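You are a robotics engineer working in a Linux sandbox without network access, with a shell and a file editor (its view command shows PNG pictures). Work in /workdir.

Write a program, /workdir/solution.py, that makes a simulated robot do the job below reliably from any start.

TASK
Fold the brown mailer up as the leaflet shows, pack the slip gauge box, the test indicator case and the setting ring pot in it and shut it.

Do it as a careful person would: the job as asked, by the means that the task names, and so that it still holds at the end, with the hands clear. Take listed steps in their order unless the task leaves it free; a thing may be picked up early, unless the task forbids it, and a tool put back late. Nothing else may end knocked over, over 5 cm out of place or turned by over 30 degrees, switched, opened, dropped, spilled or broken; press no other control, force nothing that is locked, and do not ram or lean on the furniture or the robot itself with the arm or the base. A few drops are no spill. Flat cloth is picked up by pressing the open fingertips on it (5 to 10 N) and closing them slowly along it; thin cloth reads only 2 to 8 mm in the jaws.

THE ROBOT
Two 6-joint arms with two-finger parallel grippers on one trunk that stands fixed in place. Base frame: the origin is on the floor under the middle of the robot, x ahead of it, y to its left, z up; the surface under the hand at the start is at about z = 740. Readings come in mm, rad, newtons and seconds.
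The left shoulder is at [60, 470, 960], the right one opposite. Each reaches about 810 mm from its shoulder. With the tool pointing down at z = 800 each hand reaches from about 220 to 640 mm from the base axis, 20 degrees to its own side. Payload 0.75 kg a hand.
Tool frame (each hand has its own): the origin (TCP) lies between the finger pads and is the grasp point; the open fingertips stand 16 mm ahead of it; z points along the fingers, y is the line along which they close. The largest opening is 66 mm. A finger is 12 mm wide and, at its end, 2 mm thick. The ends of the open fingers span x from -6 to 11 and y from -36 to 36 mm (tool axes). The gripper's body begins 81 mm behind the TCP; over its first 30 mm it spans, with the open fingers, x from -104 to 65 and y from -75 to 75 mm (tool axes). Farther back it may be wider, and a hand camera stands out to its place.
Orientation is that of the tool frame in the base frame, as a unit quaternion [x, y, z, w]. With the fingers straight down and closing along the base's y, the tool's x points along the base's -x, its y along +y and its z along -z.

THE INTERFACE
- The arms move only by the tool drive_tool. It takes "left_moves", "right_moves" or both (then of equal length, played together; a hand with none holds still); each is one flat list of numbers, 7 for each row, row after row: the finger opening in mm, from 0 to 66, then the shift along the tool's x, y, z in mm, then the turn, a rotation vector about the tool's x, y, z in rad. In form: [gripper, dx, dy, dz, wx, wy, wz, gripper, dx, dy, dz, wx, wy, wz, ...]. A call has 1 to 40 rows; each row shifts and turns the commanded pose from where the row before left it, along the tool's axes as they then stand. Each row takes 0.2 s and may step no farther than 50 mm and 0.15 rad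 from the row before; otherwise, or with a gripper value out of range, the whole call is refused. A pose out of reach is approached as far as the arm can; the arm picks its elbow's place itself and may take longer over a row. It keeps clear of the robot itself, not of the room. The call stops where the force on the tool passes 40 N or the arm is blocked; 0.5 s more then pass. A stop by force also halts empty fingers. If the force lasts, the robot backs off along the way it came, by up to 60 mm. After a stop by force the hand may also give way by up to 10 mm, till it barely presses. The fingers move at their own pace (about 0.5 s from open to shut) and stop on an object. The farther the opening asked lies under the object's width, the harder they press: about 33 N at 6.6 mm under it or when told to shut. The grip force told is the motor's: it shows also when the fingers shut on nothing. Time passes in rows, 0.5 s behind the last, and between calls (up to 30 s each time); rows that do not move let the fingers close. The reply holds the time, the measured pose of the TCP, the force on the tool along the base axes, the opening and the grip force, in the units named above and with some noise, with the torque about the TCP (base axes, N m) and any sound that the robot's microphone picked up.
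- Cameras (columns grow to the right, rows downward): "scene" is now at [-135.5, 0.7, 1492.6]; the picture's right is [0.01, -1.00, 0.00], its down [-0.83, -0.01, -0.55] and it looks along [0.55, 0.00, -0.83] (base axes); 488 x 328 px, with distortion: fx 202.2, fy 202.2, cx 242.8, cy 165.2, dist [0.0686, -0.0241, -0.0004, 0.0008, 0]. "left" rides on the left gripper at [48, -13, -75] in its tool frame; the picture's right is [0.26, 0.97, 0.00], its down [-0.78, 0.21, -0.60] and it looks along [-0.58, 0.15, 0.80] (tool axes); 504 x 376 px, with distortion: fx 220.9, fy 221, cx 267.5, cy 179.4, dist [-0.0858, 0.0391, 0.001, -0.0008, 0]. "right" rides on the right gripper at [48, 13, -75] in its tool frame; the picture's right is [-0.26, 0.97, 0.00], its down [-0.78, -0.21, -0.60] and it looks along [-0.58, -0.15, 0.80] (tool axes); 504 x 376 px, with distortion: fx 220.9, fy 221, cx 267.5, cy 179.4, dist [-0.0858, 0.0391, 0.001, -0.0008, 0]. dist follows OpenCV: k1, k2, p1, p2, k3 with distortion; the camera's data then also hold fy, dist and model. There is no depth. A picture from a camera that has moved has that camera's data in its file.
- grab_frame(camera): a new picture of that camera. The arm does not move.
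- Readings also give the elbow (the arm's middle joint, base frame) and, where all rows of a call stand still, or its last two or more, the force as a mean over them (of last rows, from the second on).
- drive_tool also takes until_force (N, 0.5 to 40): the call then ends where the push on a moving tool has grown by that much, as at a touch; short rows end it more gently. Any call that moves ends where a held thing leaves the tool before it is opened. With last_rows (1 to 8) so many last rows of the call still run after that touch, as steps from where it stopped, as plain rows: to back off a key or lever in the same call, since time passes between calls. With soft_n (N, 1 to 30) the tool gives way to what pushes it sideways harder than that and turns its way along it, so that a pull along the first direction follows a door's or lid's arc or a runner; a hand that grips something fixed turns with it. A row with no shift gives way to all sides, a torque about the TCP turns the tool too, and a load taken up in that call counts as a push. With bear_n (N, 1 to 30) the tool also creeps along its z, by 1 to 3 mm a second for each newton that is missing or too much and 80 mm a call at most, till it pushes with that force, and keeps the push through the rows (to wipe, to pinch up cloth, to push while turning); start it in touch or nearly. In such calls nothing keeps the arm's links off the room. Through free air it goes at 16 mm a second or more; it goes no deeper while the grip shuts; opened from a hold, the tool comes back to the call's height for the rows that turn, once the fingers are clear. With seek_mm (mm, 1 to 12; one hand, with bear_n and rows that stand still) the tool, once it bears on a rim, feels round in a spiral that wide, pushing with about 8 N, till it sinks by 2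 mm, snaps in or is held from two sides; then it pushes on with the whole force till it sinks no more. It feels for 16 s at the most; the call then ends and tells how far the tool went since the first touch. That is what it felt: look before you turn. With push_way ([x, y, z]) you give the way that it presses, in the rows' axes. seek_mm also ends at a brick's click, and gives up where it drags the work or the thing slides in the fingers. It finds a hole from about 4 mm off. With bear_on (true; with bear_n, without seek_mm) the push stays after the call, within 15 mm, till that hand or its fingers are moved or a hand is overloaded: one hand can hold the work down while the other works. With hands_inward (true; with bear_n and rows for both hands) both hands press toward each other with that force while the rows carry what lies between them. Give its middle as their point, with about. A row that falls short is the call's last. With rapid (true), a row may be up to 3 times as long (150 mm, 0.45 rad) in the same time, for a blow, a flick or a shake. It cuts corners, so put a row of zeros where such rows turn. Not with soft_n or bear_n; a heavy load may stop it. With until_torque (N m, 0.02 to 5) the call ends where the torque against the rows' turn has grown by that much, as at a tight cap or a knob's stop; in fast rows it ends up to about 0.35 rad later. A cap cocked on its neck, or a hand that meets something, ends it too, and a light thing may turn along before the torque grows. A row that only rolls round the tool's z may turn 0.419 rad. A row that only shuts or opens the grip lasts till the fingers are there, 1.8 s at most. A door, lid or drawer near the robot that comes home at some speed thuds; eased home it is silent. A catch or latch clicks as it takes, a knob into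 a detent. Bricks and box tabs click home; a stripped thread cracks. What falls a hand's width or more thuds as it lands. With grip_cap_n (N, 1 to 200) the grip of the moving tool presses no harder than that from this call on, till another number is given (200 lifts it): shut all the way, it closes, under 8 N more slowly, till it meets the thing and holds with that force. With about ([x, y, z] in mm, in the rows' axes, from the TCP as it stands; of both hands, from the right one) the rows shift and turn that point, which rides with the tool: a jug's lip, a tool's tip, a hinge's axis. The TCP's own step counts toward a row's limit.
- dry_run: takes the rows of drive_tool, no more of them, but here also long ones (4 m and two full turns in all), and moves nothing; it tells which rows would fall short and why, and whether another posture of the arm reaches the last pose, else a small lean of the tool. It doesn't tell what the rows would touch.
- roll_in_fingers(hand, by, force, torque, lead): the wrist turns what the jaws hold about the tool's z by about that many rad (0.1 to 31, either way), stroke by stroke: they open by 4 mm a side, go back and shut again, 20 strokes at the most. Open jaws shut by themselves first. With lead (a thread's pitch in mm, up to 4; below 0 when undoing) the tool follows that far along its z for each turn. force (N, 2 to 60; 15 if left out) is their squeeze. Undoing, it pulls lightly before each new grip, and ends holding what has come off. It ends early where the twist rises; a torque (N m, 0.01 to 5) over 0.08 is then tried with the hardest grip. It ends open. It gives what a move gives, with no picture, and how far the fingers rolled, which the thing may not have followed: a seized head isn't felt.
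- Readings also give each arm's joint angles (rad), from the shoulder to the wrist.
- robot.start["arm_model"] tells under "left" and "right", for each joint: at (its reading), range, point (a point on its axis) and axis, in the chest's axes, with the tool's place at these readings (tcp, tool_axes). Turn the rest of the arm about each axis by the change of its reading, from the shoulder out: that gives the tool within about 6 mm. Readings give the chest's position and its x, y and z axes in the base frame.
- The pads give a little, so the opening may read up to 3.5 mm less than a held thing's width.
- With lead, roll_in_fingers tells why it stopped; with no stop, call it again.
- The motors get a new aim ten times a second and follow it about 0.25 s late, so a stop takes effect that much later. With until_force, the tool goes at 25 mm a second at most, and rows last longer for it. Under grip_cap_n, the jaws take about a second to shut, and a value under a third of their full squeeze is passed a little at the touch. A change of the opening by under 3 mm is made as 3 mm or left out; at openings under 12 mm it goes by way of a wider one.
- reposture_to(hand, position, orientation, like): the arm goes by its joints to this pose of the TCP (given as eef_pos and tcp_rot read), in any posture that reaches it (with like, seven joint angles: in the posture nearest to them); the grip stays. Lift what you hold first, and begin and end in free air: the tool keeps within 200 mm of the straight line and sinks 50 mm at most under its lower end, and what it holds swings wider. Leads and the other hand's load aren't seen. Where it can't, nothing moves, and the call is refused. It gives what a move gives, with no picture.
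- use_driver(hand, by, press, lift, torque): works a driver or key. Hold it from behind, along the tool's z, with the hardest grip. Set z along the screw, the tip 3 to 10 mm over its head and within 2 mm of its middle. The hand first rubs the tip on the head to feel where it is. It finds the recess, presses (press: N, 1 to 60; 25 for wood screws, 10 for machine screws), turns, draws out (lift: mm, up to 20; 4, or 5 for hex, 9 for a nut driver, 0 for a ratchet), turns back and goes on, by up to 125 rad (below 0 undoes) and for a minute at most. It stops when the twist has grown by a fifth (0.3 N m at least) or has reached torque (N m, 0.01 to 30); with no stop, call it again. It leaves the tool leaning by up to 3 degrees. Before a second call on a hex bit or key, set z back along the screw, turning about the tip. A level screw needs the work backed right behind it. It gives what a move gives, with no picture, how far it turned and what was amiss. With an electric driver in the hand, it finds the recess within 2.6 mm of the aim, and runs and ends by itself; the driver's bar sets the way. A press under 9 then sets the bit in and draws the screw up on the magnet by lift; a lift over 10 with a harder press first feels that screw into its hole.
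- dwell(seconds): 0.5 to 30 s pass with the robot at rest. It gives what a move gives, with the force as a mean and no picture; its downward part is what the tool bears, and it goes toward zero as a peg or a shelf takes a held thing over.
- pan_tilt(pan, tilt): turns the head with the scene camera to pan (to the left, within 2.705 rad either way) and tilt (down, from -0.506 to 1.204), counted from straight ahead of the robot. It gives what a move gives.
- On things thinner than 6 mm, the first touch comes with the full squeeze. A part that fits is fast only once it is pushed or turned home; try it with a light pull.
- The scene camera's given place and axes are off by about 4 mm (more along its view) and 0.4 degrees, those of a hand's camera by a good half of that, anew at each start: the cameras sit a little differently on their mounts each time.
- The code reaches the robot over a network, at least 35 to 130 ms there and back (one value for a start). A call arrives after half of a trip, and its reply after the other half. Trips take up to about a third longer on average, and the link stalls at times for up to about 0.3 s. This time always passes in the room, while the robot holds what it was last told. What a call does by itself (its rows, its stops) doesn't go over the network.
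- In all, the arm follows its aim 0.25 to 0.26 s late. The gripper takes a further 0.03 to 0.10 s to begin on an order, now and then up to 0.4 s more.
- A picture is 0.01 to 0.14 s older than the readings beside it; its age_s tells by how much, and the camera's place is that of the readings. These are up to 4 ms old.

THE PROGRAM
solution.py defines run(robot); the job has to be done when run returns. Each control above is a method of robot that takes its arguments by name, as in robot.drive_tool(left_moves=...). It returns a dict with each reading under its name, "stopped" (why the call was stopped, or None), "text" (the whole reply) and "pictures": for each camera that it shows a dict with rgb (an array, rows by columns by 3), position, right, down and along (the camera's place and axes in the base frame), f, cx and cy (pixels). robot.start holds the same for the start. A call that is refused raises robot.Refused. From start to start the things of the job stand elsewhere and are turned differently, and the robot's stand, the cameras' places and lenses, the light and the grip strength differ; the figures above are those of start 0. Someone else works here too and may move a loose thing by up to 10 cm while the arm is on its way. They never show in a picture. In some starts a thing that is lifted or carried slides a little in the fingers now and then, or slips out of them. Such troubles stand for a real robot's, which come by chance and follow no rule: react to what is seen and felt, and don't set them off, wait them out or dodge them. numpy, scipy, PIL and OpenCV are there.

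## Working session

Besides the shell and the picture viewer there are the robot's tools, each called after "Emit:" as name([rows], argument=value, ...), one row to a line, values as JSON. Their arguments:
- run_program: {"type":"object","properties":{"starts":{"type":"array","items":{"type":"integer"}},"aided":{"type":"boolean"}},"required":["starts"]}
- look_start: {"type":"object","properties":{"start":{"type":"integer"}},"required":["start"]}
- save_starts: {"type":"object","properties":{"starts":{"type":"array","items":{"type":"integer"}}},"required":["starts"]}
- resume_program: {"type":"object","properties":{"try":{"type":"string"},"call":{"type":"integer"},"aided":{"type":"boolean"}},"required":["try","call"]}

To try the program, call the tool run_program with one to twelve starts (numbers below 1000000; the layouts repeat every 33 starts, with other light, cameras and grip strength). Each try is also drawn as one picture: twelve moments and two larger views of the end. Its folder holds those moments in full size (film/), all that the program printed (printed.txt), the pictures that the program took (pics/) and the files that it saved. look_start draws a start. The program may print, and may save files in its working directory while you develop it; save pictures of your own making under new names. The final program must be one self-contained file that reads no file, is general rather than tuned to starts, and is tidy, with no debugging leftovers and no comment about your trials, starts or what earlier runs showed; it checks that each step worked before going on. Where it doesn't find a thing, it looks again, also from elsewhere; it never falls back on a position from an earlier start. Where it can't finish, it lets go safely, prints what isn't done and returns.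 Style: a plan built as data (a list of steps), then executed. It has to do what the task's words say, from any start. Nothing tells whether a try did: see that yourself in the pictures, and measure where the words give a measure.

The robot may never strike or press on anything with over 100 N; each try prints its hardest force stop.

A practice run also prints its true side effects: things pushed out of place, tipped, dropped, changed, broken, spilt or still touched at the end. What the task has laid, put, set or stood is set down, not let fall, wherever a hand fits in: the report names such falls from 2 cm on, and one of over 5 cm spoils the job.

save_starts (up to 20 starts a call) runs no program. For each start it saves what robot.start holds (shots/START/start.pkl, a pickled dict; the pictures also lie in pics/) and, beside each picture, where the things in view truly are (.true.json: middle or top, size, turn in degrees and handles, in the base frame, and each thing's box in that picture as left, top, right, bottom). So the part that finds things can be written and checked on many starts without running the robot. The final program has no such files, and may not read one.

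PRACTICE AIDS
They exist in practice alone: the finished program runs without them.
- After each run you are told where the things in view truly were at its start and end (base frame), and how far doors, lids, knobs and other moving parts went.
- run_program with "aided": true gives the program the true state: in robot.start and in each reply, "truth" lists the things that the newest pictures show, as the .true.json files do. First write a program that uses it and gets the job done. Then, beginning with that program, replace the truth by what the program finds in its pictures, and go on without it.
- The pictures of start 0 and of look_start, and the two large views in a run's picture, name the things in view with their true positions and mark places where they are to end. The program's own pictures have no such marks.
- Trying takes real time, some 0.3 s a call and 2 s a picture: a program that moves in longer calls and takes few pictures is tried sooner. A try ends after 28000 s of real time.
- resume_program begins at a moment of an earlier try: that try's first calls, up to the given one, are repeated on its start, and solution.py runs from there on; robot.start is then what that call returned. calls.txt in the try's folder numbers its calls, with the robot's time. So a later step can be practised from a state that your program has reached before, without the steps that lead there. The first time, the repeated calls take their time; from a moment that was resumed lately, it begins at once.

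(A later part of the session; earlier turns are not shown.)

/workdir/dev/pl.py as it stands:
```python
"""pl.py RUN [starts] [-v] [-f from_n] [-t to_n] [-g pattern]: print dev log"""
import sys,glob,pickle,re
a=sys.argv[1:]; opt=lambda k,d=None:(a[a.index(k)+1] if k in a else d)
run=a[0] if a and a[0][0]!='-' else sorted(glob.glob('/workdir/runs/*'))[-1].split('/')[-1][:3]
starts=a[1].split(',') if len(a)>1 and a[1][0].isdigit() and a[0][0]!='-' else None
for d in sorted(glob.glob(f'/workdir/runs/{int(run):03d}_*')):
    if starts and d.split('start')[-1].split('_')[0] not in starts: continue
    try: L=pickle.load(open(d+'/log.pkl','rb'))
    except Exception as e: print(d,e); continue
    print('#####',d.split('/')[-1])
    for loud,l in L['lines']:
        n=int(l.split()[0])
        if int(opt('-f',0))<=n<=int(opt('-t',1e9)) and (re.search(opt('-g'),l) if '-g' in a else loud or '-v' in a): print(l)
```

```bash
cd /workdir; cat src/p7_pack.py
```

```text
# -------------------------------------------------------------------------------------- packing it

# Its size (see block), and where and how far rolled inward it is set down in the box.
Item = namedtuple('Item', 'name size spot roll')
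ITEMS = (Item('slip gauge box', (72, 42, 20, 4), (54, 3), -12),
         Item('test indicator case', (68, 46, 21, 5), (-52, 3), 12),
         Item('setting ring pot', (42, 42, 21, 21), (2, -3), 0))


def find_item(job, item, view, guess, distance):
    t = DEV.truth[item.name]; DEV.items.append((len(DEV.pics) - 1, item.name, view.camera, guess, distance, DEV.bias))  #dev
    return vec(*t['centre'][:2], t['yaw']) + DEV.bias  #dev


def pack(job, item):
    """Takes a thing from where it lies and sets it down in the box."""
    arm, width = job.left, item.size[1]
    grasp = aim(9.5 * UP, 90, 60)

    def rolled(roll):
        return hinged(np.sign(roll) * width / 2 * X, Y, roll) @ grasp

    def over(place, turn, roll, height):
        return shifted(on_bench(*place[:2], place[2] + turn) @ hinged(12 * UP, Y, roll) @ grasp,
                       (TRAY_FLOOR + height) * UP)

    def ease(choice):
        joints = [arm.solve(over(place, *choice, height)) for height in (0, 70)]
        if min(map(arm.margin, joints)) < 0.1 or np.abs(joints[0] - joints[1]).max() > 0.8:
            return -np.inf
        room = job.rig.room(arm.balls(joints[0], 60)[8:], vec((0, 0, 0, 0)))
        return min(room, 12) - abs(choice[1]) / 4 - abs(joints[0][3]) - abs(joints[0][5])
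    job.stand_aside(job.right)
    place = find_item(job, item, view_tray(job), job.tray, 250)
    turns = (-90, 90) if item.roll else job.tray[2] - place[2] + vec(0, 180)
    choice = max(itertools.product(turns, (0, -12, 12)), key=ease)
    arm.travel(job.local(over(place, *choice, 70)), width + 19)
    job.rig.wait(0.5)
    again = find_item(job, item, job.view(arm), place, 40)
    place = vec(*again[:2], place[2] + wrap(again[2] - place[2], 180) * bool(item.roll))
    arm.move(job.local(over(place, *choice, 20)))
    arm.learn()
    arm.move(job.local(over(place, *choice, 0)), step=10)
    if abs(arm.set_grip(0) - width + 1) > 3.5:
        raise Setback(f'the {item.name} is not between the fingers')
    DEV.st('grip', arm)  #dev
    arm.move(job.local(over(place, *choice, 90)), carrying=True)

    def into(height, back=0, inward=0):
        return shifted(rolled(item.roll), vec(item.spot[0] + inward * np.sign(item.roll), item.spot[1] - back,
                                              CARD + height))
    arm.travel(into(80, 20, 3))
    job.glance(arm)
    if arm.width < width - 5:
        raise Setback(f'the {item.name} has slipped out')
    arm.move(into(25, 0, 3), carrying=True)
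    arm.learn()
    arm.move(into(-1), step=8, carrying=True)
    DEV.st('down', arm)  #dev
    arm.set_grip(width + 5)
    arm.move(into(20, 0, 4), into(110, 30, 20))
    job.view(arm)  #dev
    DEV.say('item', apply(inverse(DEV.place()), DEV.truth[item.name]['centre']), wrap(DEV.truth[item.name]['yaw'] - place_of(DEV.place())[2] - 90, 180), DEV.truth[item.name].get('tilt'), loud=True)  #dev
    job.notes.add(item.name)


def view_tray(job):
    job.left.travel(job.local(viewpoint(job.left, vec(*job.tray[:2], BENCH), 0, 85, 0, 300)), 66)
    job.rig.wait(0.5)
    return job.view(job.left)


# ------------------------------------------------------------------------------------- shutting it

def flap_frame(job, side, lid, y=168):
    """A frame on the crease of a wing (side -1 or 1) or the tuck flap (0): x outward, z the way it folds."""
    point = (87 * side, y, CARD / 2) if side else (5, 219, CARD / 2)
    return job.frames(lid=lid)['lid'] @ twist(np.radians(90 - 90 * side) * UP, point)


def at_flap(frame, lean, camera, u, n=0, grip=0, turn=0, force=ZERO):
    """A hand that straddles a flap from its free edge, the tip of the finger on its inside at u, n."""
    T = with_finger(tool(ZERO, vec(-cos(lean), sin(lean), 0), camera * Y), UP, grip, vec(u, 0, n))
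    return Way(frame @ hinged(ZERO, -Y, turn) @ T, force, grip)


def fold_tuck(job):
    """Creases the tuck flap between the fingers, while the other hand holds the lid by its side."""
    arm, holder, lid = job.right, job.left, job.angles['lid']

    def hold(*args, **options):
        return at_flap(flap_frame(job, -1, lid, 170), 15, -1, *args, **options)

    def flap(*args, **options):
        return at_flap(flap_frame(job, 0, lid), 30, -1, *args, **options)
    start = job.angles['tuck']
    holder.travel(hold(75, 18, 36).pose, 36)
    job.glance(holder)
    holder.move(hold(-12, 18, 36))
    pinch(holder, 'the lid')
    holder.move(hold(-12, force=-6 * UP))
    DEV.st('hold', holder)  #dev
    arm.travel(flap(62, 18, 36, start).pose, 36)
    arm.move(flap(12, 18, 36, start))
    pinch(arm, 'the tuck flap')
    job.rig.move({holder: [hold(-12, force=vec(0, 2, -6))], arm: [flap(12, turn=a) for a in np.linspace(start, 92, 8)]})
    DEV.st('p92', arm)  #dev
    job.rig.wait(5)
    arm.move(*(flap(12, turn=a) for a in (80, 65, 54)))
    arm.set_grip(30)
    arm.move(flap(70, 15, 30, 54))
    holder.move(hold(-12))
    holder.set_grip(24)
    holder.move(hold(65, 12, 24))
    job.angles['tuck'] = 52


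def on_lid(job, angle, y, gap=0, force=0):
    """The right hand's shut fingers on the sloping lid, at a given y."""
    frame = job.frames(lid=angle)['lid']
    point = apply(frame, (20, 109.5, 0))
    point = point + frame[:3, 1] * (y - point[1]) / frame[1, 1] + gap * UP
    T = aim(ZERO, 190, 45)
    corner = max((vec(x, w, 16) for x in (-2, 8) for w in (-2, 2)), key=lambda c: T[:3, :3] @ c @ frame[:3, 2])
    return Way(shifted(T, point - apply(T, corner)), -force * UP)


def fold_wings(job):
    """Creases the lid and both wings, and lowers the lid so that the wings stay inside the walls."""
    def both(path, **options):
        job.rig.move({arm: path(-arm.side) for arm in job.arms}, **options)

    def wing(s, lid, *args, y=168, lean=15, **options):
        return at_flap(flap_frame(job, s, lid, y), -lean * s, -s, *args, **options)

    def sweep(s, lid, angle, force=None):
        """The inside finger, come round to the wing's outside, wedges it toward the other finger."""
        r, d = 32, ramp(angle, (0, 45, 90, 150), (8, 4, 1.5, 2))
        u, n = r * cos(angle) + d * sin(angle), r * sin(angle) - d * cos(angle)
        if force is None:
            force = flap_frame(job, s, lid)[:3, :3] @ vec(-sin(angle), 0, cos(angle)) * 3 * soft(angle, 60, 80)
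        return wing(s, lid, u, n, ramp(angle, (0, 70, 95), (10, n + 16, n + 4)), force=force, y=180, lean=22)

    def leave(s):
        return [wing(s, 46, u, n, 38, y=180, lean=22) for u, n in ((0, 30), (20, 28), (50, 28))]
    start = job.angles['lid']
    for arm in job.arms:
        arm.travel(shifted(wing(-arm.side, start, 100, 15, 30).pose, 30 * UP), 30, wrist=-1)
    job.glance(job.left)
    both(lambda s: [wing(s, start, 60, 15, 30), wing(s, start, 12, 15, 30)])
    both(lambda s: [wing(s, start, 12)], settle=4)
    if not all(0.7 < arm.width < 4.5 for arm in job.arms):
        raise Setback('a wing is not between the fingers')
    DEV.st('pinch', job.left)  #dev
    both(lambda s: [wing(s, a, 12, force=vec(0, -soft(a, 10, 16), -5)) for a in (start, 8, 16, 24, 32, 20, 10)])
    DEV.st('L10', job.left)  #dev
    both(lambda s: [wing(s, 10, 12, turn=a) for a in (10, 20, 35, 50, 65, 80, 88)])
    DEV.st('p88', job.left)  #dev
    both(lambda s: [wing(s, 10, 12, turn=a) for a in (75, 60, 48)])
    both(lambda s: [wing(s, 10, 12, 12, 24, 48)], settle=2)
    both(lambda s: [wing(s, 10, 58, 12, 24, 48), wing(s, 10, 62, 12, 24, 20), wing(s, 10, 46, 10, 24)])
    DEV.st('off', job.left)  #dev
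    both(lambda s: [sweep(s, 10, a) for a in (45, 60, 75, 90, 100, 112)])
    DEV.st('w112', job.left)  #dev
    both(lambda s: [sweep(s, a, 112, vec(-3 * s, -1, -2)) for a in (15, 25, 35, 46)])
    DEV.st('L46', job.left)  #dev
    job.angles.update({'lid': 46, 'left wing': 100, 'right wing': 100})
    job.right.move(*leave(1))
    job.right.travel(on_lid(job, 46, -5, 35).pose, 0, wrist=-1)
    job.right.move(on_lid(job, 46, -5, 0, 2), step=12)
    DEV.st('handed', job.right)  #dev
    job.left.move(*leave(-1), shifted(leave(-1)[-1].pose, vec(-60, -30, 30)))
    job.right.move(*(on_lid(job, a, -5, 0, 3) for a in (52, 62, 72)), step=10)
    job.rig.wait(3)
    DEV.st('pushed', job.right)  #dev
    job.right.move(on_lid(job, 55, -5, 0, 1), on_lid(job, 42, -5), on_lid(job, 40, -5, 40))
    job.angles.update({'lid': 40, 'left wing': 88, 'right wing': 88})


def shut_lid(job):
    """Steers the tuck flap behind the front wall with one finger and closes the lid with the other."""
    arm, backstop = job.left, job.right
    lid, tuck = job.angles['lid'], job.angles['tuck']

    def behind(y, z, force=0):
        T = tool(ZERO, heading(180, 52) - np.tan(np.radians(12)) * Y, -Y)
        return Way(with_finger(T, -UP, 60, vec(28, y, z)), -force * UP)

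    def fork(dip):
        return tool(ZERO, heading(90, dip) + 0.3 * X, -X)

    def steer(a, b, r, grip, gap=0):
        """The front finger on the tuck flap, with the lid at the angle a and the flap at b."""
        frames = job.frames(lid=a, tuck=b)
        point = apply(frames['tuck'], (0, 219 + r, -gap))
        push = ramp(b, (tuck, 92), (0, 175)) / r
        weight = max(0, ramp(a, (40, 70), (20, 220)) - push * (r + 109.5 * cos(b))) / 75 * (grip < 45)
        force = frames['tuck'][:3, :3] @ vec(0, ramp(b, (60, 100), (-0.4, 0)), 1) * push
        T = with_finger(fork(ramp(b, (50, 105), (86, 76))), -Y, grip, point)
        return Way(shifted(T, T[:3, 2]), force + frames['lid'][:3, 2] * weight, grip)

    def close(a, grip, dip, force, gap=0):
        frame = job.frames(lid=a)['lid']
        return Way(with_finger(fork(dip), Y, grip, apply(frame, (0, 182, -gap))), force * frame[:3, 2], grip)
    backstop.travel(behind(78, 60).pose, 60)
    arm.travel(shifted(steer(lid, tuck, 32, 50, 25).pose, 20 * UP), 50)
    job.glance(arm)
    backstop.move(behind(72, 20), behind(66, 8), step=20)
    backstop.learn()
    backstop.move(behind(62, 6), behind(62, 0), behind(62, 0, 10), step=4)
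    arm.move(steer(lid, tuck, 32, 50, 10))
    arm.learn()
    DEV.st('stop', backstop)  #dev
    top = max(lid + 2, 50)
    for b in np.linspace(tuck, 104, 5):
        arm.move(steer(ramp(b, (tuck, 76), (lid, top)), b, 32, 50), step=10)
        DEV.st('t%.0f' % b, arm)  #dev
        arm.learn(0.5)
    arm.move(Way(arm.goal, job.rig.frame[:3, :3].T @ arm.force), grip=38, settle=2)
    for a, b in ((52, 116), (58, 116), (64, 116), (69, 114), (73, 110)):
        if a > lid:
            arm.move(steer(a, b, 38 * cos(a - 14) / sin(b), 38), step=10)
            DEV.st('%d/%d' % (a, b), arm)  #dev
            arm.learn(0.5)
    arm.trim = np.zeros(6)
    arm.move(close(74, 46, 76, 2.5), close(76, 56, 78, 3))
    DEV.st('away', arm)  #dev
    for a, force in ((82, 4), (87, 5), (90, 8), (90, 12)):
        arm.move(close(a, 56, 80, force), settle=2)
        DEV.st('L%d' % a, arm)  #dev
    job.rig.wait(SETTING_TIME)
    job.rig.move({arm: [close(90, 56, 80, 0), close(90, 56, 80, 0, 80)], backstop: [behind(62, 0), behind(78, 60)]})
    job.angles.update(lid=89, tuck=90)


def in_trays_way(job):
    """How far the box has to go to the right, so that the tray can come back."""
    box = apply(job.rig.frame, block((200, 116, 0, 0)))
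    return box[:, 1].max() + 35 - apply(on_bench(*job.tray_home), block(TRAY))[:, 1].min()


def push_box(job):
    arm, distance = job.left, min(in_trays_way(job) + 10, 220)
    job.stand_aside(job.right)
    arm.travel(aim((-135, 0, 45), 0, 50), 66)
    job.glance(arm)
    arm.move(aim((-115, 0, 18), 0, 50), aim((distance - 102, 0, 18), 0, 50), step=12)
    arm.move(aim((distance - 130, 0, 50), 0, 50))
    job.rig.frame = job.rig.frame @ pose(None, distance * X)


def return_tray(job):
    look_at_tray(job)
    slide_tray(job, job.tray_home)
    look_at_tray(job)
```

```bash
cd /workdir; python3 dev/pl.py 71 14 -v -f 380 | cut -c1-260
```

```text
##### 071_start14
382  grip l -374,-136,12 e-1,-0,-2 F-1,-2,1 g41.4 box-0,-0,0 t0 lt=79 li=100
387  down l 52,5,15 e0,2,-0 F-5,-2,1 g41.4 box-0,-0,0 t0 F=90 B=89 lt=79 li=100 ro=90 rt=80 ri=99
390 item [52.  0. 13.] -1.0 0
396 look [394.3 -17.3 -90.2] err [ 0.3 -0.1 -0.1] [86. 92. 88.] F=90 B=89 lfe=90 lbe=90 lo=90 lt=79 li=100 rfe=90 rbe=90 ro=90 rt=80 ri=99 | err 
396 == pack the test indicator case  t=644
406  grip l -374,-56,12 e-1,-0,-2 F1,-1,2 g45.3 box-0,-0,0 t0 lt=79 li=100
411  down l -49,2,17 e0,-1,1 F1,-0,0 g45.3 box-0,-0,0 t0 F=90 B=89 lfe=90 lo=90 lt=79 li=100 ro=90 rt=80 ri=99
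414 item [-51.   0.  13.] 0.0 0
420 look [394.  -16.9 -90.3] err [ 0.   0.2 -0.2] [87. 93. 83.] F=90 B=89 lfe=90 lbe=90 lo=90 lt=79 li=100 rfe=90 rbe=90 ro=90 rt=80 ri=99 | err 
420 == pack the setting ring pot  t=681
430  grip l -371,20,12 e-0,-2,-1 F-2,-2,2 g40.7 box0,-0,0 t0 lt=79 li=100
435  down l 4,-1,14 e2,2,2 F-3,-3,2 g40.7 box0,-0,0 t0 F=90 B=89 lo=90 lt=79 li=100 ro=90 rt=80 ri=99
438 item [ 2. -2. 13.] -1.0 0
444 look [394.  -17.2 -90.2] err [ 0.  -0.1 -0.2] [87. 93. 87.] F=90 B=89 lfe=90 lbe=90 lo=90 lt=79 li=100 rfe=90 rbe=90 ro=90 rt=80 ri=99 | err 
444 == crease the tuck flap  t=720
449  hold l -77,58,117 e-2,1,2 F2,2,9 g1.8 box-0,-0,-1 t0 F=90 B=89 lfe=90 lo=90 lt=79 li=100 rt=80
453  p92 r 7,46,164 e2,0,0 F2,-0,3 g2.1 box-0,1,-1 t0 B=89 T=90 lfe=90 lo=90 lt=79 li=100 rt=80 ri=99
466 look [396.  -17.4 -91. ] err [ 1.  -0.2  0.1] [89. 99. 91.] F=90 B=89 T=51 lfe=90 lbe=90 lo=90 lt=79 li=100 rfe=90 rbe=90 ro=90 rt=80 ri=99 | err 
466 == fold the wings in and lower the lid  t=768
473  pinch l -98,58,113 e1,0,0 F-3,-4,2 g1.8 box-0,-0,-1 t0 T=51 lo=90 lt=79 li=100 rbe=90 ro=90 rt=80 ri=99
474  L10 l -98,46,113 e1,-1,0 F-1,-3,5 g1.8 box-0,-0,-1 t0 L=9 lo=90 lt=79 li=100 rfe=90 rbe=90 ro=90 rt=80 ri=99
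475  p88 l -87,36,111 e0,1,1 F-3,0,2 g1.8 box-0,1,-1 t1 L=9 lw=87 lo=90 lt=79 li=100 rfe=90 rbe=90 rw=86 ro=90 rt=80 ri=99
478  off l -134,52,113 e-1,2,0 F-1,-2,2 g23.9 box-0,3,-0 t0 L=9 lw=42 lo=90 lt=79 li=100 rfe=90 rbe=90 rw=42 ro=90 rt=80 ri=99
479  w112 l -76,35,125 e0,2,3 F-3,-2,2 g35.2 box-9,-25,2 t0 L=15 T=51 lw=42 lo=90 lt=80 li=99 rbe=90 rw=42 ro=90 rt=80 ri=99
480  L46 l -73,-5,96 e4,-2,1 F-1,2,2 g35.2 box-9,-82,8 t0 B=91 L=16 lw=38 lo=90 lt=80 li=99 rbe=90 rw=50 ro=90 rt=80 ri=99
483  handed r 17,-4,120 e1,-1,-2 F-1,-0,2 g0.0 box-8,-86,8 t0 B=91 L=13 T=51 lw=38 lo=90 lt=80 li=99 rbe=90 rw=42 rt=80 ri=99
486  pushed r 17,-5,78 e1,-1,-3 F2,-1,4 g0.0 box-10,-83,10 t0 F=90 B=90 L=14 T=51 lw=38 rfe=90 rbe=90 rw=54 ro=90 rt=80 ri=99
495 look [314.8  -5.6 -80.9] err [1.8 0.6 0.2] [ 89. 100.  98.] F=90 B=90 L=10 T=51 lfe=90 lbe=90 lw=38 lo=90 lt=80 li=99 rfe=90 rbe=90 rw=42 ro=90 rt=80 ri=99 | err rw=-3
495 == bring the box to the middle  t=822
499  front l -52,-54,16 e-0,3,0 F-4,-0,5 g1.8 box5,3,-0 t0 F=90 B=90 L=8 T=62 lfe=90 lbe=90 lw=37 lo=90 lt=80 li=99 rw=41
503  carried l -53,-59,15 e-0,-2,-1 F-3,-3,0 g1.8 box6,-2,-0 t0 F=90 B=90 L=8 T=62 lfe=90 lbe=90 lw=37 lo=90 lt=80 li=99 rw=41
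512 look [391.9 -17.8 -88.5] err [ 1.9 -0.6  0.5] [90. 98. 93.] F=90 B=90 L=6 T=47 lfe=90 lbe=90 lw=37 lo=90 lt=80 li=99 rfe=90 rbe=90 rw=41 ro=90 rt=80 ri=99 | err 
512 == fold the wings in and lower the lid 1 t=849
519 !! fold the wings in and lower the lid: a wing is not between the fingers
519  trouble l -98,54,111 e1,3,-2 F-2,-2,2 g0.0 box-1,-1,-1 t0 L=7 T=48 lw=42 lo=90 lt=80 li=99 rfe=90 rw=42 ro=90 rt=80 ri=99
519  trouble r 98,55,114 e-1,4,1 F0,0,1 g0.0 box-1,-1,-1 t0 L=7 T=48 lw=42 lo=90 lt=80 li=99 rfe=90 rw=42 ro=90 rt=80 ri=99
534 look [391.6 -17.3 -88.9] err [ 0.6 -0.1  0.2] [90. 97. 93.] F=90 B=90 L=7 T=48 lfe=90 lbe=90 lw=42 lo=90 lt=80 li=99 rfe=90 rbe=90 rw=42 ro=90 rt=80 ri=99 | err 
536 !! Stopped (fold the wings in and lower the lid). Not done: fold the wings in and lower the lid; shut the lid; clear the tray's place; slide the tray back
536 real 1439 s, cpu 14 s, pics 143
```

```bash
cd /workdir; cat dev/pl.py dev/rs.py dev/env.py dev/b.sh dev/ed.py; cat dev/s6.py | head -80
```

```text
"""pl.py RUN [starts] [-v] [-f from_n] [-t to_n] [-g pattern]: print dev log"""
import sys,glob,pickle,re
a=sys.argv[1:]; opt=lambda k,d=None:(a[a.index(k)+1] if k in a else d)
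run=a[0] if a and a[0][0]!='-' else sorted(glob.glob('/workdir/runs/*'))[-1].split('/')[-1][:3]
starts=a[1].split(',') if len(a)>1 and a[1][0].isdigit() and a[0][0]!='-' else None
for d in sorted(glob.glob(f'/workdir/runs/{int(run):03d}_*')):
    if starts and d.split('start')[-1].split('_')[0] not in starts: continue
    try: L=pickle.load(open(d+'/log.pkl','rb'))
    except Exception as e: print(d,e); continue
    print('#####',d.split('/')[-1])
    for loud,l in L['lines']:
        n=int(l.split()[0])
        if int(opt('-f',0))<=n<=int(opt('-t',1e9)) and (re.search(opt('-g'),l) if '-g' in a else loud or '-v' in a): print(l)
"""rs.py RUNDIRGLOB N|title [STOP] [CHEAT]: build solution.py that resumes at the snap at call N"""
import sys,glob,pickle,zlib,base64,subprocess
d=sorted(glob.glob('/workdir/runs/'+sys.argv[1]))[-1]; L=pickle.load(open(d+'/log.pkl','rb')); k=sys.argv[2]
n,t,b=[s for s in L['snaps'] if (s[0]==int(k) if k.isdigit() else k in s[1])][-1 if k.isdigit() else 0]
open('/tmp/extra.py','w').write(f"\nRESUME={base64.b64encode(zlib.compress(b))!r}\n"+''.join(x+'\n' for x in sys.argv[3:]))
subprocess.run(['/workdir/dev/b.sh','/tmp/extra.py']); print(d.split('/')[-1],n,t)
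"""loads the src parts into the caller's namespace"""
import glob,pickle,json,sys,time,os
_src=''.join(open(f).read() for f in sorted(glob.glob('/workdir/src/p[0-9]_*.py')))+open('/workdir/src/d_dev.py').read()
open('/tmp/_all.py','w').write(_src); exec(compile(_src,'/tmp/_all.py','exec')); print=_print
class Still:
    class Refused(Exception): pass
    def __init__(s,start): s.start=start
def shot(n):
    st=pickle.load(open(f'/workdir/shots/{n}/start.pkl','rb')); tr={}
    for c in ('left','right','scene'):
        for t in json.load(open(f'/workdir/shots/{n}/pics/000_{c}.true.json'))['things']: tr[t['name'].replace('brown mailer ','')]=t
    return st,tr
def runlog(name): return pickle.load(open(sorted(glob.glob(f'/workdir/runs/{name}'))[-1]+'/log.pkl','rb'))
def true_place(tr): t=tr['brown mailer']; return on_bench(*t['centre'][:2],t['yaw'])
def montage(ims,cols,path='/tmp/m.png',size=None):
    if size: ims=[cv2.resize(i,size,interpolation=cv2.INTER_AREA if size[0]<i.shape[1] else cv2.INTER_CUBIC) for i in ims]
    ims=list(ims)
    while len(ims)%cols: ims.append(ims[0]*0)
    cv2.imwrite(path,np.vstack([np.hstack(ims[i:i+cols]) for i in range(0,len(ims),cols)])[:,:,::-1])
def scene_pose(p): return pose(Rotation.from_matrix(np.c_[p['right'],p['down'],p['along']]).as_matrix(),p['position'])
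def draw(view,frames,camera=None,sc=2,card=False,rgb=None):
    c0=view.camera; view.camera=c0 if camera is None else camera
    im=np.uint8(np.clip(np.dstack([view.card*120+128]*3) if card else rgb,0,255)); im=cv2.resize(im,None,fx=sc,fy=sc,interpolation=cv2.INTER_CUBIC)
    ch,P,ac,bk=view.rim(frames)
    for (u,v),b in zip((view.pixels(P)+.5)*sc-.5,bk): cv2.circle(im,(int(u*16),int(v*16)),20,(0,255,0) if b else (255,0,0),-1,cv2.LINE_AA,4)
    view.camera=c0; return im
def plain(p): return cv2.undistort(p['rgb'],vec((p['f'],0,p['cx']),(0,p['fy'],p['cy']),(0,0,1)),vec(*p['dist']))
#!/bin/bash
# b.sh extra-files... : dev build
cd /workdir/src; cat p1_*.py p2_*.py p3_*.py $(ls p4_*.py p5_*.py p6_*.py p7_*.py p8_*.py 2>/dev/null) d_dev.py "$@" > ../solution.py; python3 -m py_compile ../solution.py
def edit(p,*pairs):
    p='/workdir/src/'+__import__('glob').glob(p+'*',root_dir='/workdir/src')[0]; s=open(p).read()
    for a,b in zip(pairs[::2],pairs[1::2]):
        if isinstance(a,tuple):
            i=s.index(a[0]); j=s.index(a[1],i+1) if a[1] else len(s); s=s[:i]+b+s[j:]
        else:
            assert s.count(a)==1,(p,a,s.count(a)); s=s.replace(a,b)
    open(p,'w').write(s)
def pack(b):
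    h='left'
    for name,x,ro,w,dep in (('slip gauge box',54,-12,42,12),('test indicator case',-52,12,46,12),('setting ring pot',2,0,42,11)):
        b.B=b.box(); t=b.truth[name]; y=3 if ro else -3
        def item():
            t=b.truth[name]; yaw=-90 if 'pot' in name else t['yaw']; return inv(b.B)@pose(Rz(D(yaw-90)),[*t['centre'][:2],744])
        G=lambda z: aim((0,0,21-dep+z),90,60,0); P=pose(None,(x,y,3))@hinge((w/2*np.sign(ro),0,0),(0,1,0),ro); Q=lambda z,dx=0: sh(P@G(0),(dx,0,z))
        go(b,h,item()@G(70),w+18); b.grab(h); I=item()
        M(b,h,I@G(20)); b.learn(h); M(b,h,I@G(0)); M(b,h,I@G(0),0,settle=4); b.st('grip',h); M(b,h,I@G(110)); b.trim[h]*=0
        go(b,h,sh(Q(80),[0,-20,0])); M(b,h,Q(25,np.sign(ro)*3)); b.learn(h); M(b,h,Q(-1),step=8); b.st('down',h); M(b,h,Q(0),w+5,settle=2); b.st('open',h)
        M(b,h,[Q(20,np.sign(ro)*4),sh(Q(110,np.sign(ro)*20),[0,-30,0])]); b.grab(h); b.trim[h]*=0; t=b.truth[name]; print(app(inv(b.box()),t['centre']),t['yaw'],t.get('tilt'))
def Fl(H,R,u,n,g,f=(0,0)):
    """H: hinge frame (x along the flat flap, z toward the fold); front fingertip at (u,n)"""
    tip=A([3,np.sign(R[:,1]@H[:3,2])*g/2,16]); return pose(R,app(H,(u,0,n))-R@tip),H[:3,:3]@[f[0],0,f[1]],g
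def flapframe(b,n,L=None,v=173,cam=1):
    F=frames(dict(bw=b.now('back wall',89),lid=b.now('lid',0) if L is None else L))['lid']
    if n=='tuck': return F@pose(Rz(D(90)),(5,219,1.5)),F[:3,:3]@tool((0,0,0),(-np.sin(D(30)),-np.cos(D(30)),0),(1,0,0))[:3,:3]
    return F@pose(Rz(D(90-90*n)),(87*n,v,1.5)),F[:3,:3]@tool((0,0,0),(-n*np.cos(D(15)),-np.sin(D(15)),0),(0,cam,0))[:3,:3]
def sweep(H,R,w,Mo,w0=0):
    I=np.interp; c,s=np.cos(D(w)),np.sin(D(w)); r=32; d=I(w,[0,45,90,150],[8,4,1.5,2]); nn=r*s-d*c
    return Fl(H,R,r*c+d*s,nn,I(w,[0,70,95],[10,nn+16,nn+4]),Mo/r*I(w,[w0,w0+20],[0,1])*A([-s,c]))
def tuck(b):
    h='right'; b.B=b.box(); H,R=flapframe(b,-1,v=170); go(b,h,aim((200,-40,200),170,65,0)); go(b,'left',Fl(H,R,75,18,36)[0],36); M(b,'left',Fl(H,R,-12,18,36)); T=Fl(H,R,-12,0,0)[0]; M(b,'left',T,0,settle=4); M(b,'left',(T,-6*UP)); b.st('hold','left')
    H2,R2=flapframe(b,'tuck'); go(b,h,Fl(H2,R2,62,18,36)[0],36); M(b,h,Fl(H2,R2,12,18,36)); P=Fl(H2,R2,12,0,0)[0]; M(b,h,P,0,settle=4); b.st('pinch',h)
    rot=lambda a: H2@pose(Ry(D(-a)))@inv(H2)
    for aa in ((10,20,35,50,65,80,92),(80,65,54)):
        b.mv([(T,(0,2,-6)) for a in aa],[rot(a)@P for a in aa]); b.st(f'p{aa[-1]}',h)
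        if aa[-1]>90: b.call('dwell',seconds=5)
    M(b,h,rot(54)@P,30,settle=2); M(b,h,[rot(54)@Fl(H2,R2,70,15,30)[0]]); b.st('off',h)
    M(b,'left',T); M(b,'left',Fl(H,R,-12,12,24),settle=2); M(b,'left',Fl(H,R,65,12,24)); b.grab('left'); b.grab('right')
def wings(b):
    b.B=b.box(); HR=[flapframe(b,n,v=168,cam=-1) for n in (-1,1)]; rot=lambda H,a: H@pose(Ry(D(-a)))@inv(H); Z=np.zeros(3); I=np.interp
    both=lambda f,**k: b.mv(*[f(*x) for x in HR],**k)
    L0=b.now('lid',0); hg=lambda L: hinge(spot(dict(bw=b.now('back wall',89)),'lid',(0,109.5,1.5)),(1,0,0),L-L0)
    for h,s,(H,R) in zip(SIDE,(-1,1),HR): go(b,h,aim((200,30,150),170,70,0,s=s),30); jgo(b,h,sh(Fl(H,R,100,15,30)[0],30*UP),-1)
    both(lambda H,R: Fl(H,R,60,15,30))
    both(lambda H,R: Fl(H,R,12,15,30)); P=lambda H,R: Fl(H,R,12,0,0)[0]; both(P,gl=0,gr=0,settle=4); b.st('pinch','left'); b.st('','right')
    for LL in ((0,8,16,24,32),(20,10)): both(lambda H,R: [(hg(L)@P(H,R),(0,-I(L,[10,16],[0,1]),-5)) for L in LL]); b.st(f'L{LL[-1]}','left')
    for aa in ((10,20,35),(50,65,80,88),(75,60,48)): both(lambda H,R: [hg(10)@rot(H,a)@P(H,R) for a in aa]); b.st(f'p{aa[-1]}','left')
    HR=[(hg(10)@H,hg(10)[:3,:3]@R) for H,R in HR]; L0=10
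    both(lambda H,R: rot(H,48)@P(H,R),gl=24,gr=24,settle=2); both(lambda H,R: [(rot(H,48)@Fl(H,R,58,12,24)[0],Z,24),(rot(H,20)@Fl(H,R,62,12,24)[0],Z,24),Fl(H,R,46,10,24)]); b.st('off','left')
    HR=[(sh(H,12*hg(10)[:3,:3]@UP),rotv(H[:3,2]*D(-7*s))@R) for s,(H,R) in zip((-1,1),HR)]; print([R[:,2] for H,R in HR])
    for ww in ((45,60,75,90),(100,112)): both(lambda H,R: [sweep(H,R,w,100,60) for w in ww]); b.st(f'w{ww[-1]}','left')
    for LL in ((15,25),(35,46)): both(lambda H,R: [(hg(L)@sweep(H,R,112,0)[0],A([0,-1,-2])+3*H[:3,0]*-1) for L in LL]); b.st(f'L{LL[-1]}','left')
    out=lambda H,R: [(hg(46)@Fl(H,R,u,n,g)[0],Z,g) for u,n,g in ((0,30,38),(20,28,38),(50,28,38))]
    w=b.now('back wall',89); t0=b.now('tuck flap',98)
    def Aa(L,off=0,f=None):
        F=frames(dict(bw=w,lid=L))['lid']; return aim(app(F,(20,109.5+85,-off)),190,45,0),F[:3,2]*(1.5 if f is None else f)
    def Bb(L,t,off=0,f=0,r=34):
        F=frames(dict(bw=w,lid=L,tuck=t))['tuck']; return aim(app(F,(-25,219+r,-off)),55,38,0),F[:3,2]*f
    M(b,'right',out(*HR[1])); b.grab('right'); b.st('Rout','right'); go(b,'right',Aa(46,25)[0],0); M(b,'right',Aa(46)); b.st('A','right')
    M(b,'left',out(*HR[0])); b.grab('left'); b.st('Lout','left'); go(b,'left',Bb(55,t0,30)[0],0); M(b,'right',[Aa(50),Aa(55)]); b.st('L55','right')
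    for tt in ((t0,65,80),(90,100),(108,114)): b.mv([Bb(55,t,0,I(t,[t0,90],[0,4.5])) for t in tt],[Aa(55,0,I(t,[85,112],[0.5,3])) for t in tt],step=12); b.st(f't{tt[-1]}','left')
    for L,t,r in ((62,114,32),(68,112,26),(72,108,22)): b.mv(Bb(L,t,0,150/r*(t-65)/49,r),Aa(L,0,3.5)); b.st(f'L{L}','right')
    M(b,'left',[Bb(72,100,0,0,22),sh(Bb(72,100,0,0,22)[0],[-20,-40,40])]); b.st('away','left')
    for L,f in ((80,3),(86,5),(90,8),(90,14)): M(b,'right',Aa(L,0,f),settle=2); b.st(f'L{L}','right')
    M(b,'right',[Aa(90,0,0),Aa(90,80,0)]); b.grab('right'); b.grab('left'); b.call('dwell',seconds=10); b.st('end','right')
```

```bash
cd /workdir; python3 dev/pl.py 71 26,14 -v -g 'roll|front l|front r|carried|square|tilt|under|stood|rolled|low|rock' | grep -v '^2[0-5]\|^1' | cut -c1-200
```

```text
##### 071_start14
264  front l -52,-70,15 e1,4,3 F-3,-0,4 g1.8 box2,-12,-0 t0 F=78 B=85 lfe=91 lbe=91
268  carried l -52,-57,17 e1,-1,1 F-6,-3,1 g1.8 box3,-2,-1 t1 F=90 B=85 lfe=91 lbe=91
289 == roll the right wall and lock it  t=481
293  front l -53,-68,17 e-0,6,4 F-4,-1,3 g2.1 box-0,-8,1 t0 F=78 B=86 lfe=91 lbe=90 rfe=90
297  carried l -53,-56,17 e0,0,1 F-6,-3,2 g1.8 box2,-0,-0 t0 F=90 B=86 lfe=91 lbe=90 rfe=90
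299  tilt l -54,-55,30 e1,1,0 F4,3,0 g1.8 box2,1,-0 t7 F=86 B=86 lfe=91 lbe=90 lo=5
302  under r 197,2,7 e3,2,1 F1,-2,1 g0.0 box-1,2,-0 t0 F=90 B=86 lfe=91 lbe=90 rfe=90 rbe=91 ro=10 rt=5 ri=5
303  stood r 104,-3,90 e-2,-3,0 F3,-3,2 g36.1 box-1,2,-0 t0 F=90 lfe=91 lbe=90 rfe=90 rbe=91 ro=90 rt=11 ri=9
304  rolled r 93,-0,37 e-4,-0,0 F-1,-1,2 g56.8 box-1,2,-0 t0 F=90 lfe=91 lbe=90 rfe=89 rbe=89 ro=86 rt=88 ri=41
306  low r 83,4,11 e3,4,2 F2,-0,5 g30.6 box-1,2,-0 t0 F=90 B=86 lfe=91 lbe=90 rfe=90 rbe=90 ro=90 rt=99 ri=56
307  rock r 92,7,11 e9,7,2 F3,-0,1 g8.5 box-3,3,1 t0 F=90 lfe=91 lbe=90 rfe=90 rbe=90 ro=90 rt=70 ri=110
308  rock r 94,2,11 e-3,2,3 F0,-2,3 g9.0 box-1,-0,-0 t0 F=90 B=86 lfe=91 lbe=90 rfe=90 rbe=90 ro=90 rt=74 ri=106
309  rock r 93,2,11 e1,2,2 F-4,3,-3 g9.2 box-1,-0,-0 t0 F=90 lfe=91 lbe=90 rfe=90 rbe=90 ro=90 rt=73 ri=107
311  rock r 94,2,10 e2,2,1 F-0,-0,0 g8.5 box-1,-0,-0 t0 F=90 lfe=91 lbe=90 rfe=90 rbe=90 ro=90 rt=80 ri=101
322 == roll the left wall and lock it  t=532
326  front r 54,-55,18 e2,2,3 F1,-0,1 g1.8 box-0,1,0 t0 F=89 B=88 lfe=91 rfe=90 rbe=90 ro=90 rt=80 ri=99
330  carried r 54,-55,18 e2,1,1 F4,-3,7 g1.8 box-1,1,-0 t0 F=89 B=88 lfe=91 rfe=90 rbe=90 ro=90 rt=80 ri=99
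332  tilt r 56,-56,29 e1,0,-1 F-2,3,-3 g1.8 box0,-1,-0 t4 F=89 B=88 rfe=90 rbe=90 ro=90 rt=80 ri=99
335  under l -196,4,7 e-2,4,0 F-4,-2,1 g0.0 box0,1,-1 t0 F=90 B=88 lfe=91 lbe=90 lo=10 lt=6 li=5 rbe=90 ro=90 rt=80 ri=99
336  stood l -104,-5,90 e1,-5,0 F-6,-3,1 g36.1 box0,1,-1 t0 F=90 lfe=91 lbe=90 lo=90 lt=11 li=9 rbe=90 ro=90 rt=80 ri=99
337  rolled l -95,-1,39 e3,-1,2 F1,-0,2 g57.0 box0,1,-1 t0 F=90 lfe=90 lbe=90 lo=85 lt=78 li=53 rbe=90 ro=90 rt=80 ri=99
339  low l -82,3,13 e-2,3,4 F-1,-0,4 g32.4 box0,-0,-1 t0 F=90 B=88 lfe=91 lbe=91 lo=90 lt=96 li=56 rbe=90 ro=90 rt=80 ri=99
340  rock l -92,7,13 e-9,7,4 F-2,1,-1 g8.5 box2,3,-2 t0 F=90 lfe=90 lbe=90 lo=90 lt=70 li=110 rbe=90 ro=90 rt=80 ri=99
341  rock l -94,2,13 e3,2,5 F-1,-0,1 g8.7 box0,-0,-0 t0 F=90 lfe=90 lbe=90 lo=90 lt=74 li=106 rbe=90 ro=90 rt=80 ri=99
342  rock l -93,2,13 e-2,2,3 F2,1,1 g9.0 box0,-0,-0 t0 F=90 lfe=90 lbe=90 lo=90 lt=70 li=110 rbe=90 ro=90 rt=80 ri=99
344  rock l -94,1,12 e-2,1,3 F1,-0,2 g8.3 box0,-0,-0 t0 F=90 lfe=90 lbe=90 lo=90 lt=80 li=101 rbe=90 ro=90 rt=80 ri=99
359  front l -53,-58,15 e-1,-1,-0 F-4,-3,1 g1.8 box0,-2,0 t0 F=90 B=89 lfe=90 lo=90 lt=79 li=100 rt=80 ri=99
363  carried l -52,-57,16 e1,-1,-1 F-2,-1,1 g1.8 box2,-0,-0 t0 F=90 B=89 lo=90 lt=79 li=100 ro=90 rt=80 ri=99
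466 == fold the wings in and lower the lid  t=768
499  front l -52,-54,16 e-0,3,0 F-4,-0,5 g1.8 box5,3,-0 t0 F=90 B=90 L=8 T=62 lfe=90 lbe=90 lw=37 lo=90 lt=80 li=99 rw=41
503  carried l -53,-59,15 e-0,-2,-1 F-3,-3,0 g1.8 box6,-2,-0 t0 F=90 B=90 L=8 T=62 lfe=90 lbe=90 lw=37 lo=90 lt=80 li=99 rw=41
512 == fold the wings in and lower the lid 1 t=849
519 !! fold the wings in and lower the lid: a wing is not between the fingers
536 !! Stopped (fold the wings in and lower the lid). Not done: fold the wings in and lower the lid; shut the lid; clear the tray's place; slide the tray back
##### 071_start26
269  front l -50,-69,17 e2,5,4 F-3,-0,4 g2.0 box0,-10,-0 t0 F=77 B=84 lfe=91 lbe=90
273  carried l -52,-55,18 e1,1,1 F-2,-1,2 g2.0 box-0,-0,-1 t0 F=90 B=84 lfe=91 lbe=90
294 == roll the right wall and lock it  t=499
298  front l -51,-67,16 e1,7,3 F-2,0,4 g2.0 box-1,-8,1 t0 F=78 B=82 lfe=91 lbe=89 rfe=89
302  carried l -52,-56,17 e1,-0,0 F-3,-3,2 g2.0 box-0,-0,-1 t0 F=90 B=82 lfe=91 lbe=89 rfe=89
305  square r 71,61,45 e1,3,0 F-2,7,-2 g0.0 box-0,-1,-1 t1 F=91 B=92 L=4 lfe=91 lbe=89 rfe=89 rbe=90 rw=2
309  tilt l -54,-55,30 e1,1,0 F5,3,-0 g2.0 box-1,1,0 t7 F=85 B=91 lfe=91 lbe=89 lo=5
312  under r 196,2,4 e1,2,-2 F1,-2,1 g0.0 box-4,1,0 t0 F=90 B=91 lfe=91 lbe=89 rfe=89 rbe=90 ro=8 rt=4 ri=4
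313  stood r 102,-1,87 e-3,-1,-2 F4,-3,2 g35.7 box-4,1,0 t0 F=90 lfe=91 lbe=89 rfe=90 rbe=90 ro=90 rt=10 ri=8
314  rolled r 93,1,38 e-5,1,1 F-2,-1,3 g56.4 box-4,1,0 t0 F=90 lfe=91 lbe=89 rfe=89 rbe=90 ro=87 rt=90 ri=41
316  low r 80,2,9 e-0,2,0 F0,-1,3 g32.0 box-4,1,0 t0 F=91 B=91 lfe=91 lbe=89 rfe=90 rbe=90 ro=90 rt=99 ri=55
317  rock r 89,7,8 e5,7,-1 F-0,3,-3 g8.2 box-7,3,2 t0 F=91 B=90 lfe=91 lbe=89 rfe=90 rbe=90 ro=90 rt=70 ri=110
318  rock r 91,0,9 e-5,0,1 F0,-1,-1 g8.8 box-4,-0,0 t0 F=91 B=90 lfe=91 lbe=89 rfe=90 rbe=90 ro=90 rt=71 ri=109
319  rock r 91,1,9 e-1,1,-1 F-4,4,-5 g8.8 box-4,-0,0 t0 F=91 B=90 lfe=91 lbe=89 rfe=90 rbe=90 ro=90 rt=70 ri=110
320  rock r 92,-1,9 e-4,-1,0 F2,-1,2 g8.8 box-3,-1,-1 t0 F=91 B=90 lfe=91 lbe=89 rfe=90 rbe=90 ro=90 rt=75 ri=105
321  rock r 91,-0,8 e-1,-0,-1 F-3,3,-4 g8.8 box-3,-1,-1 t0 F=91 B=90 lfe=91 lbe=89 rfe=90 rbe=90 ro=90 rt=74 ri=106
322  rock r 93,-1,9 e-6,-1,1 F-1,-1,-0 g9.5 box-3,-1,-1 t0 F=91 B=90 lfe=91 lbe=89 rfe=90 rbe=90 ro=90 rt=77 ri=104
323  rock r 91,-1,8 e-0,-1,-2 F-4,3,-4 g10.5 box-3,-1,-1 t0 F=91 B=90 lfe=91 lbe=89 rfe=90 rbe=90 ro=90 rt=75 ri=105
324  rock r 93,-1,9 e-5,-1,1 F2,-2,1 g9.5 box-3,-1,0 t0 F=91 B=90 lfe=91 lbe=89 rfe=90 rbe=90 ro=90 rt=78 ri=102
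326  rock r 92,1,8 e1,1,-1 F2,-3,0 g8.2 box-3,-0,0 t0 F=91 B=90 lfe=91 lbe=89 rfe=90 rbe=90 ro=90 rt=78 ri=102
340 !! Stopped (roll the right wall and lock it). Not done: roll the right wall and lock it; roll the left wall and lock it; bring the box to the middle; pack the slip gauge box; pack the test indicat
```

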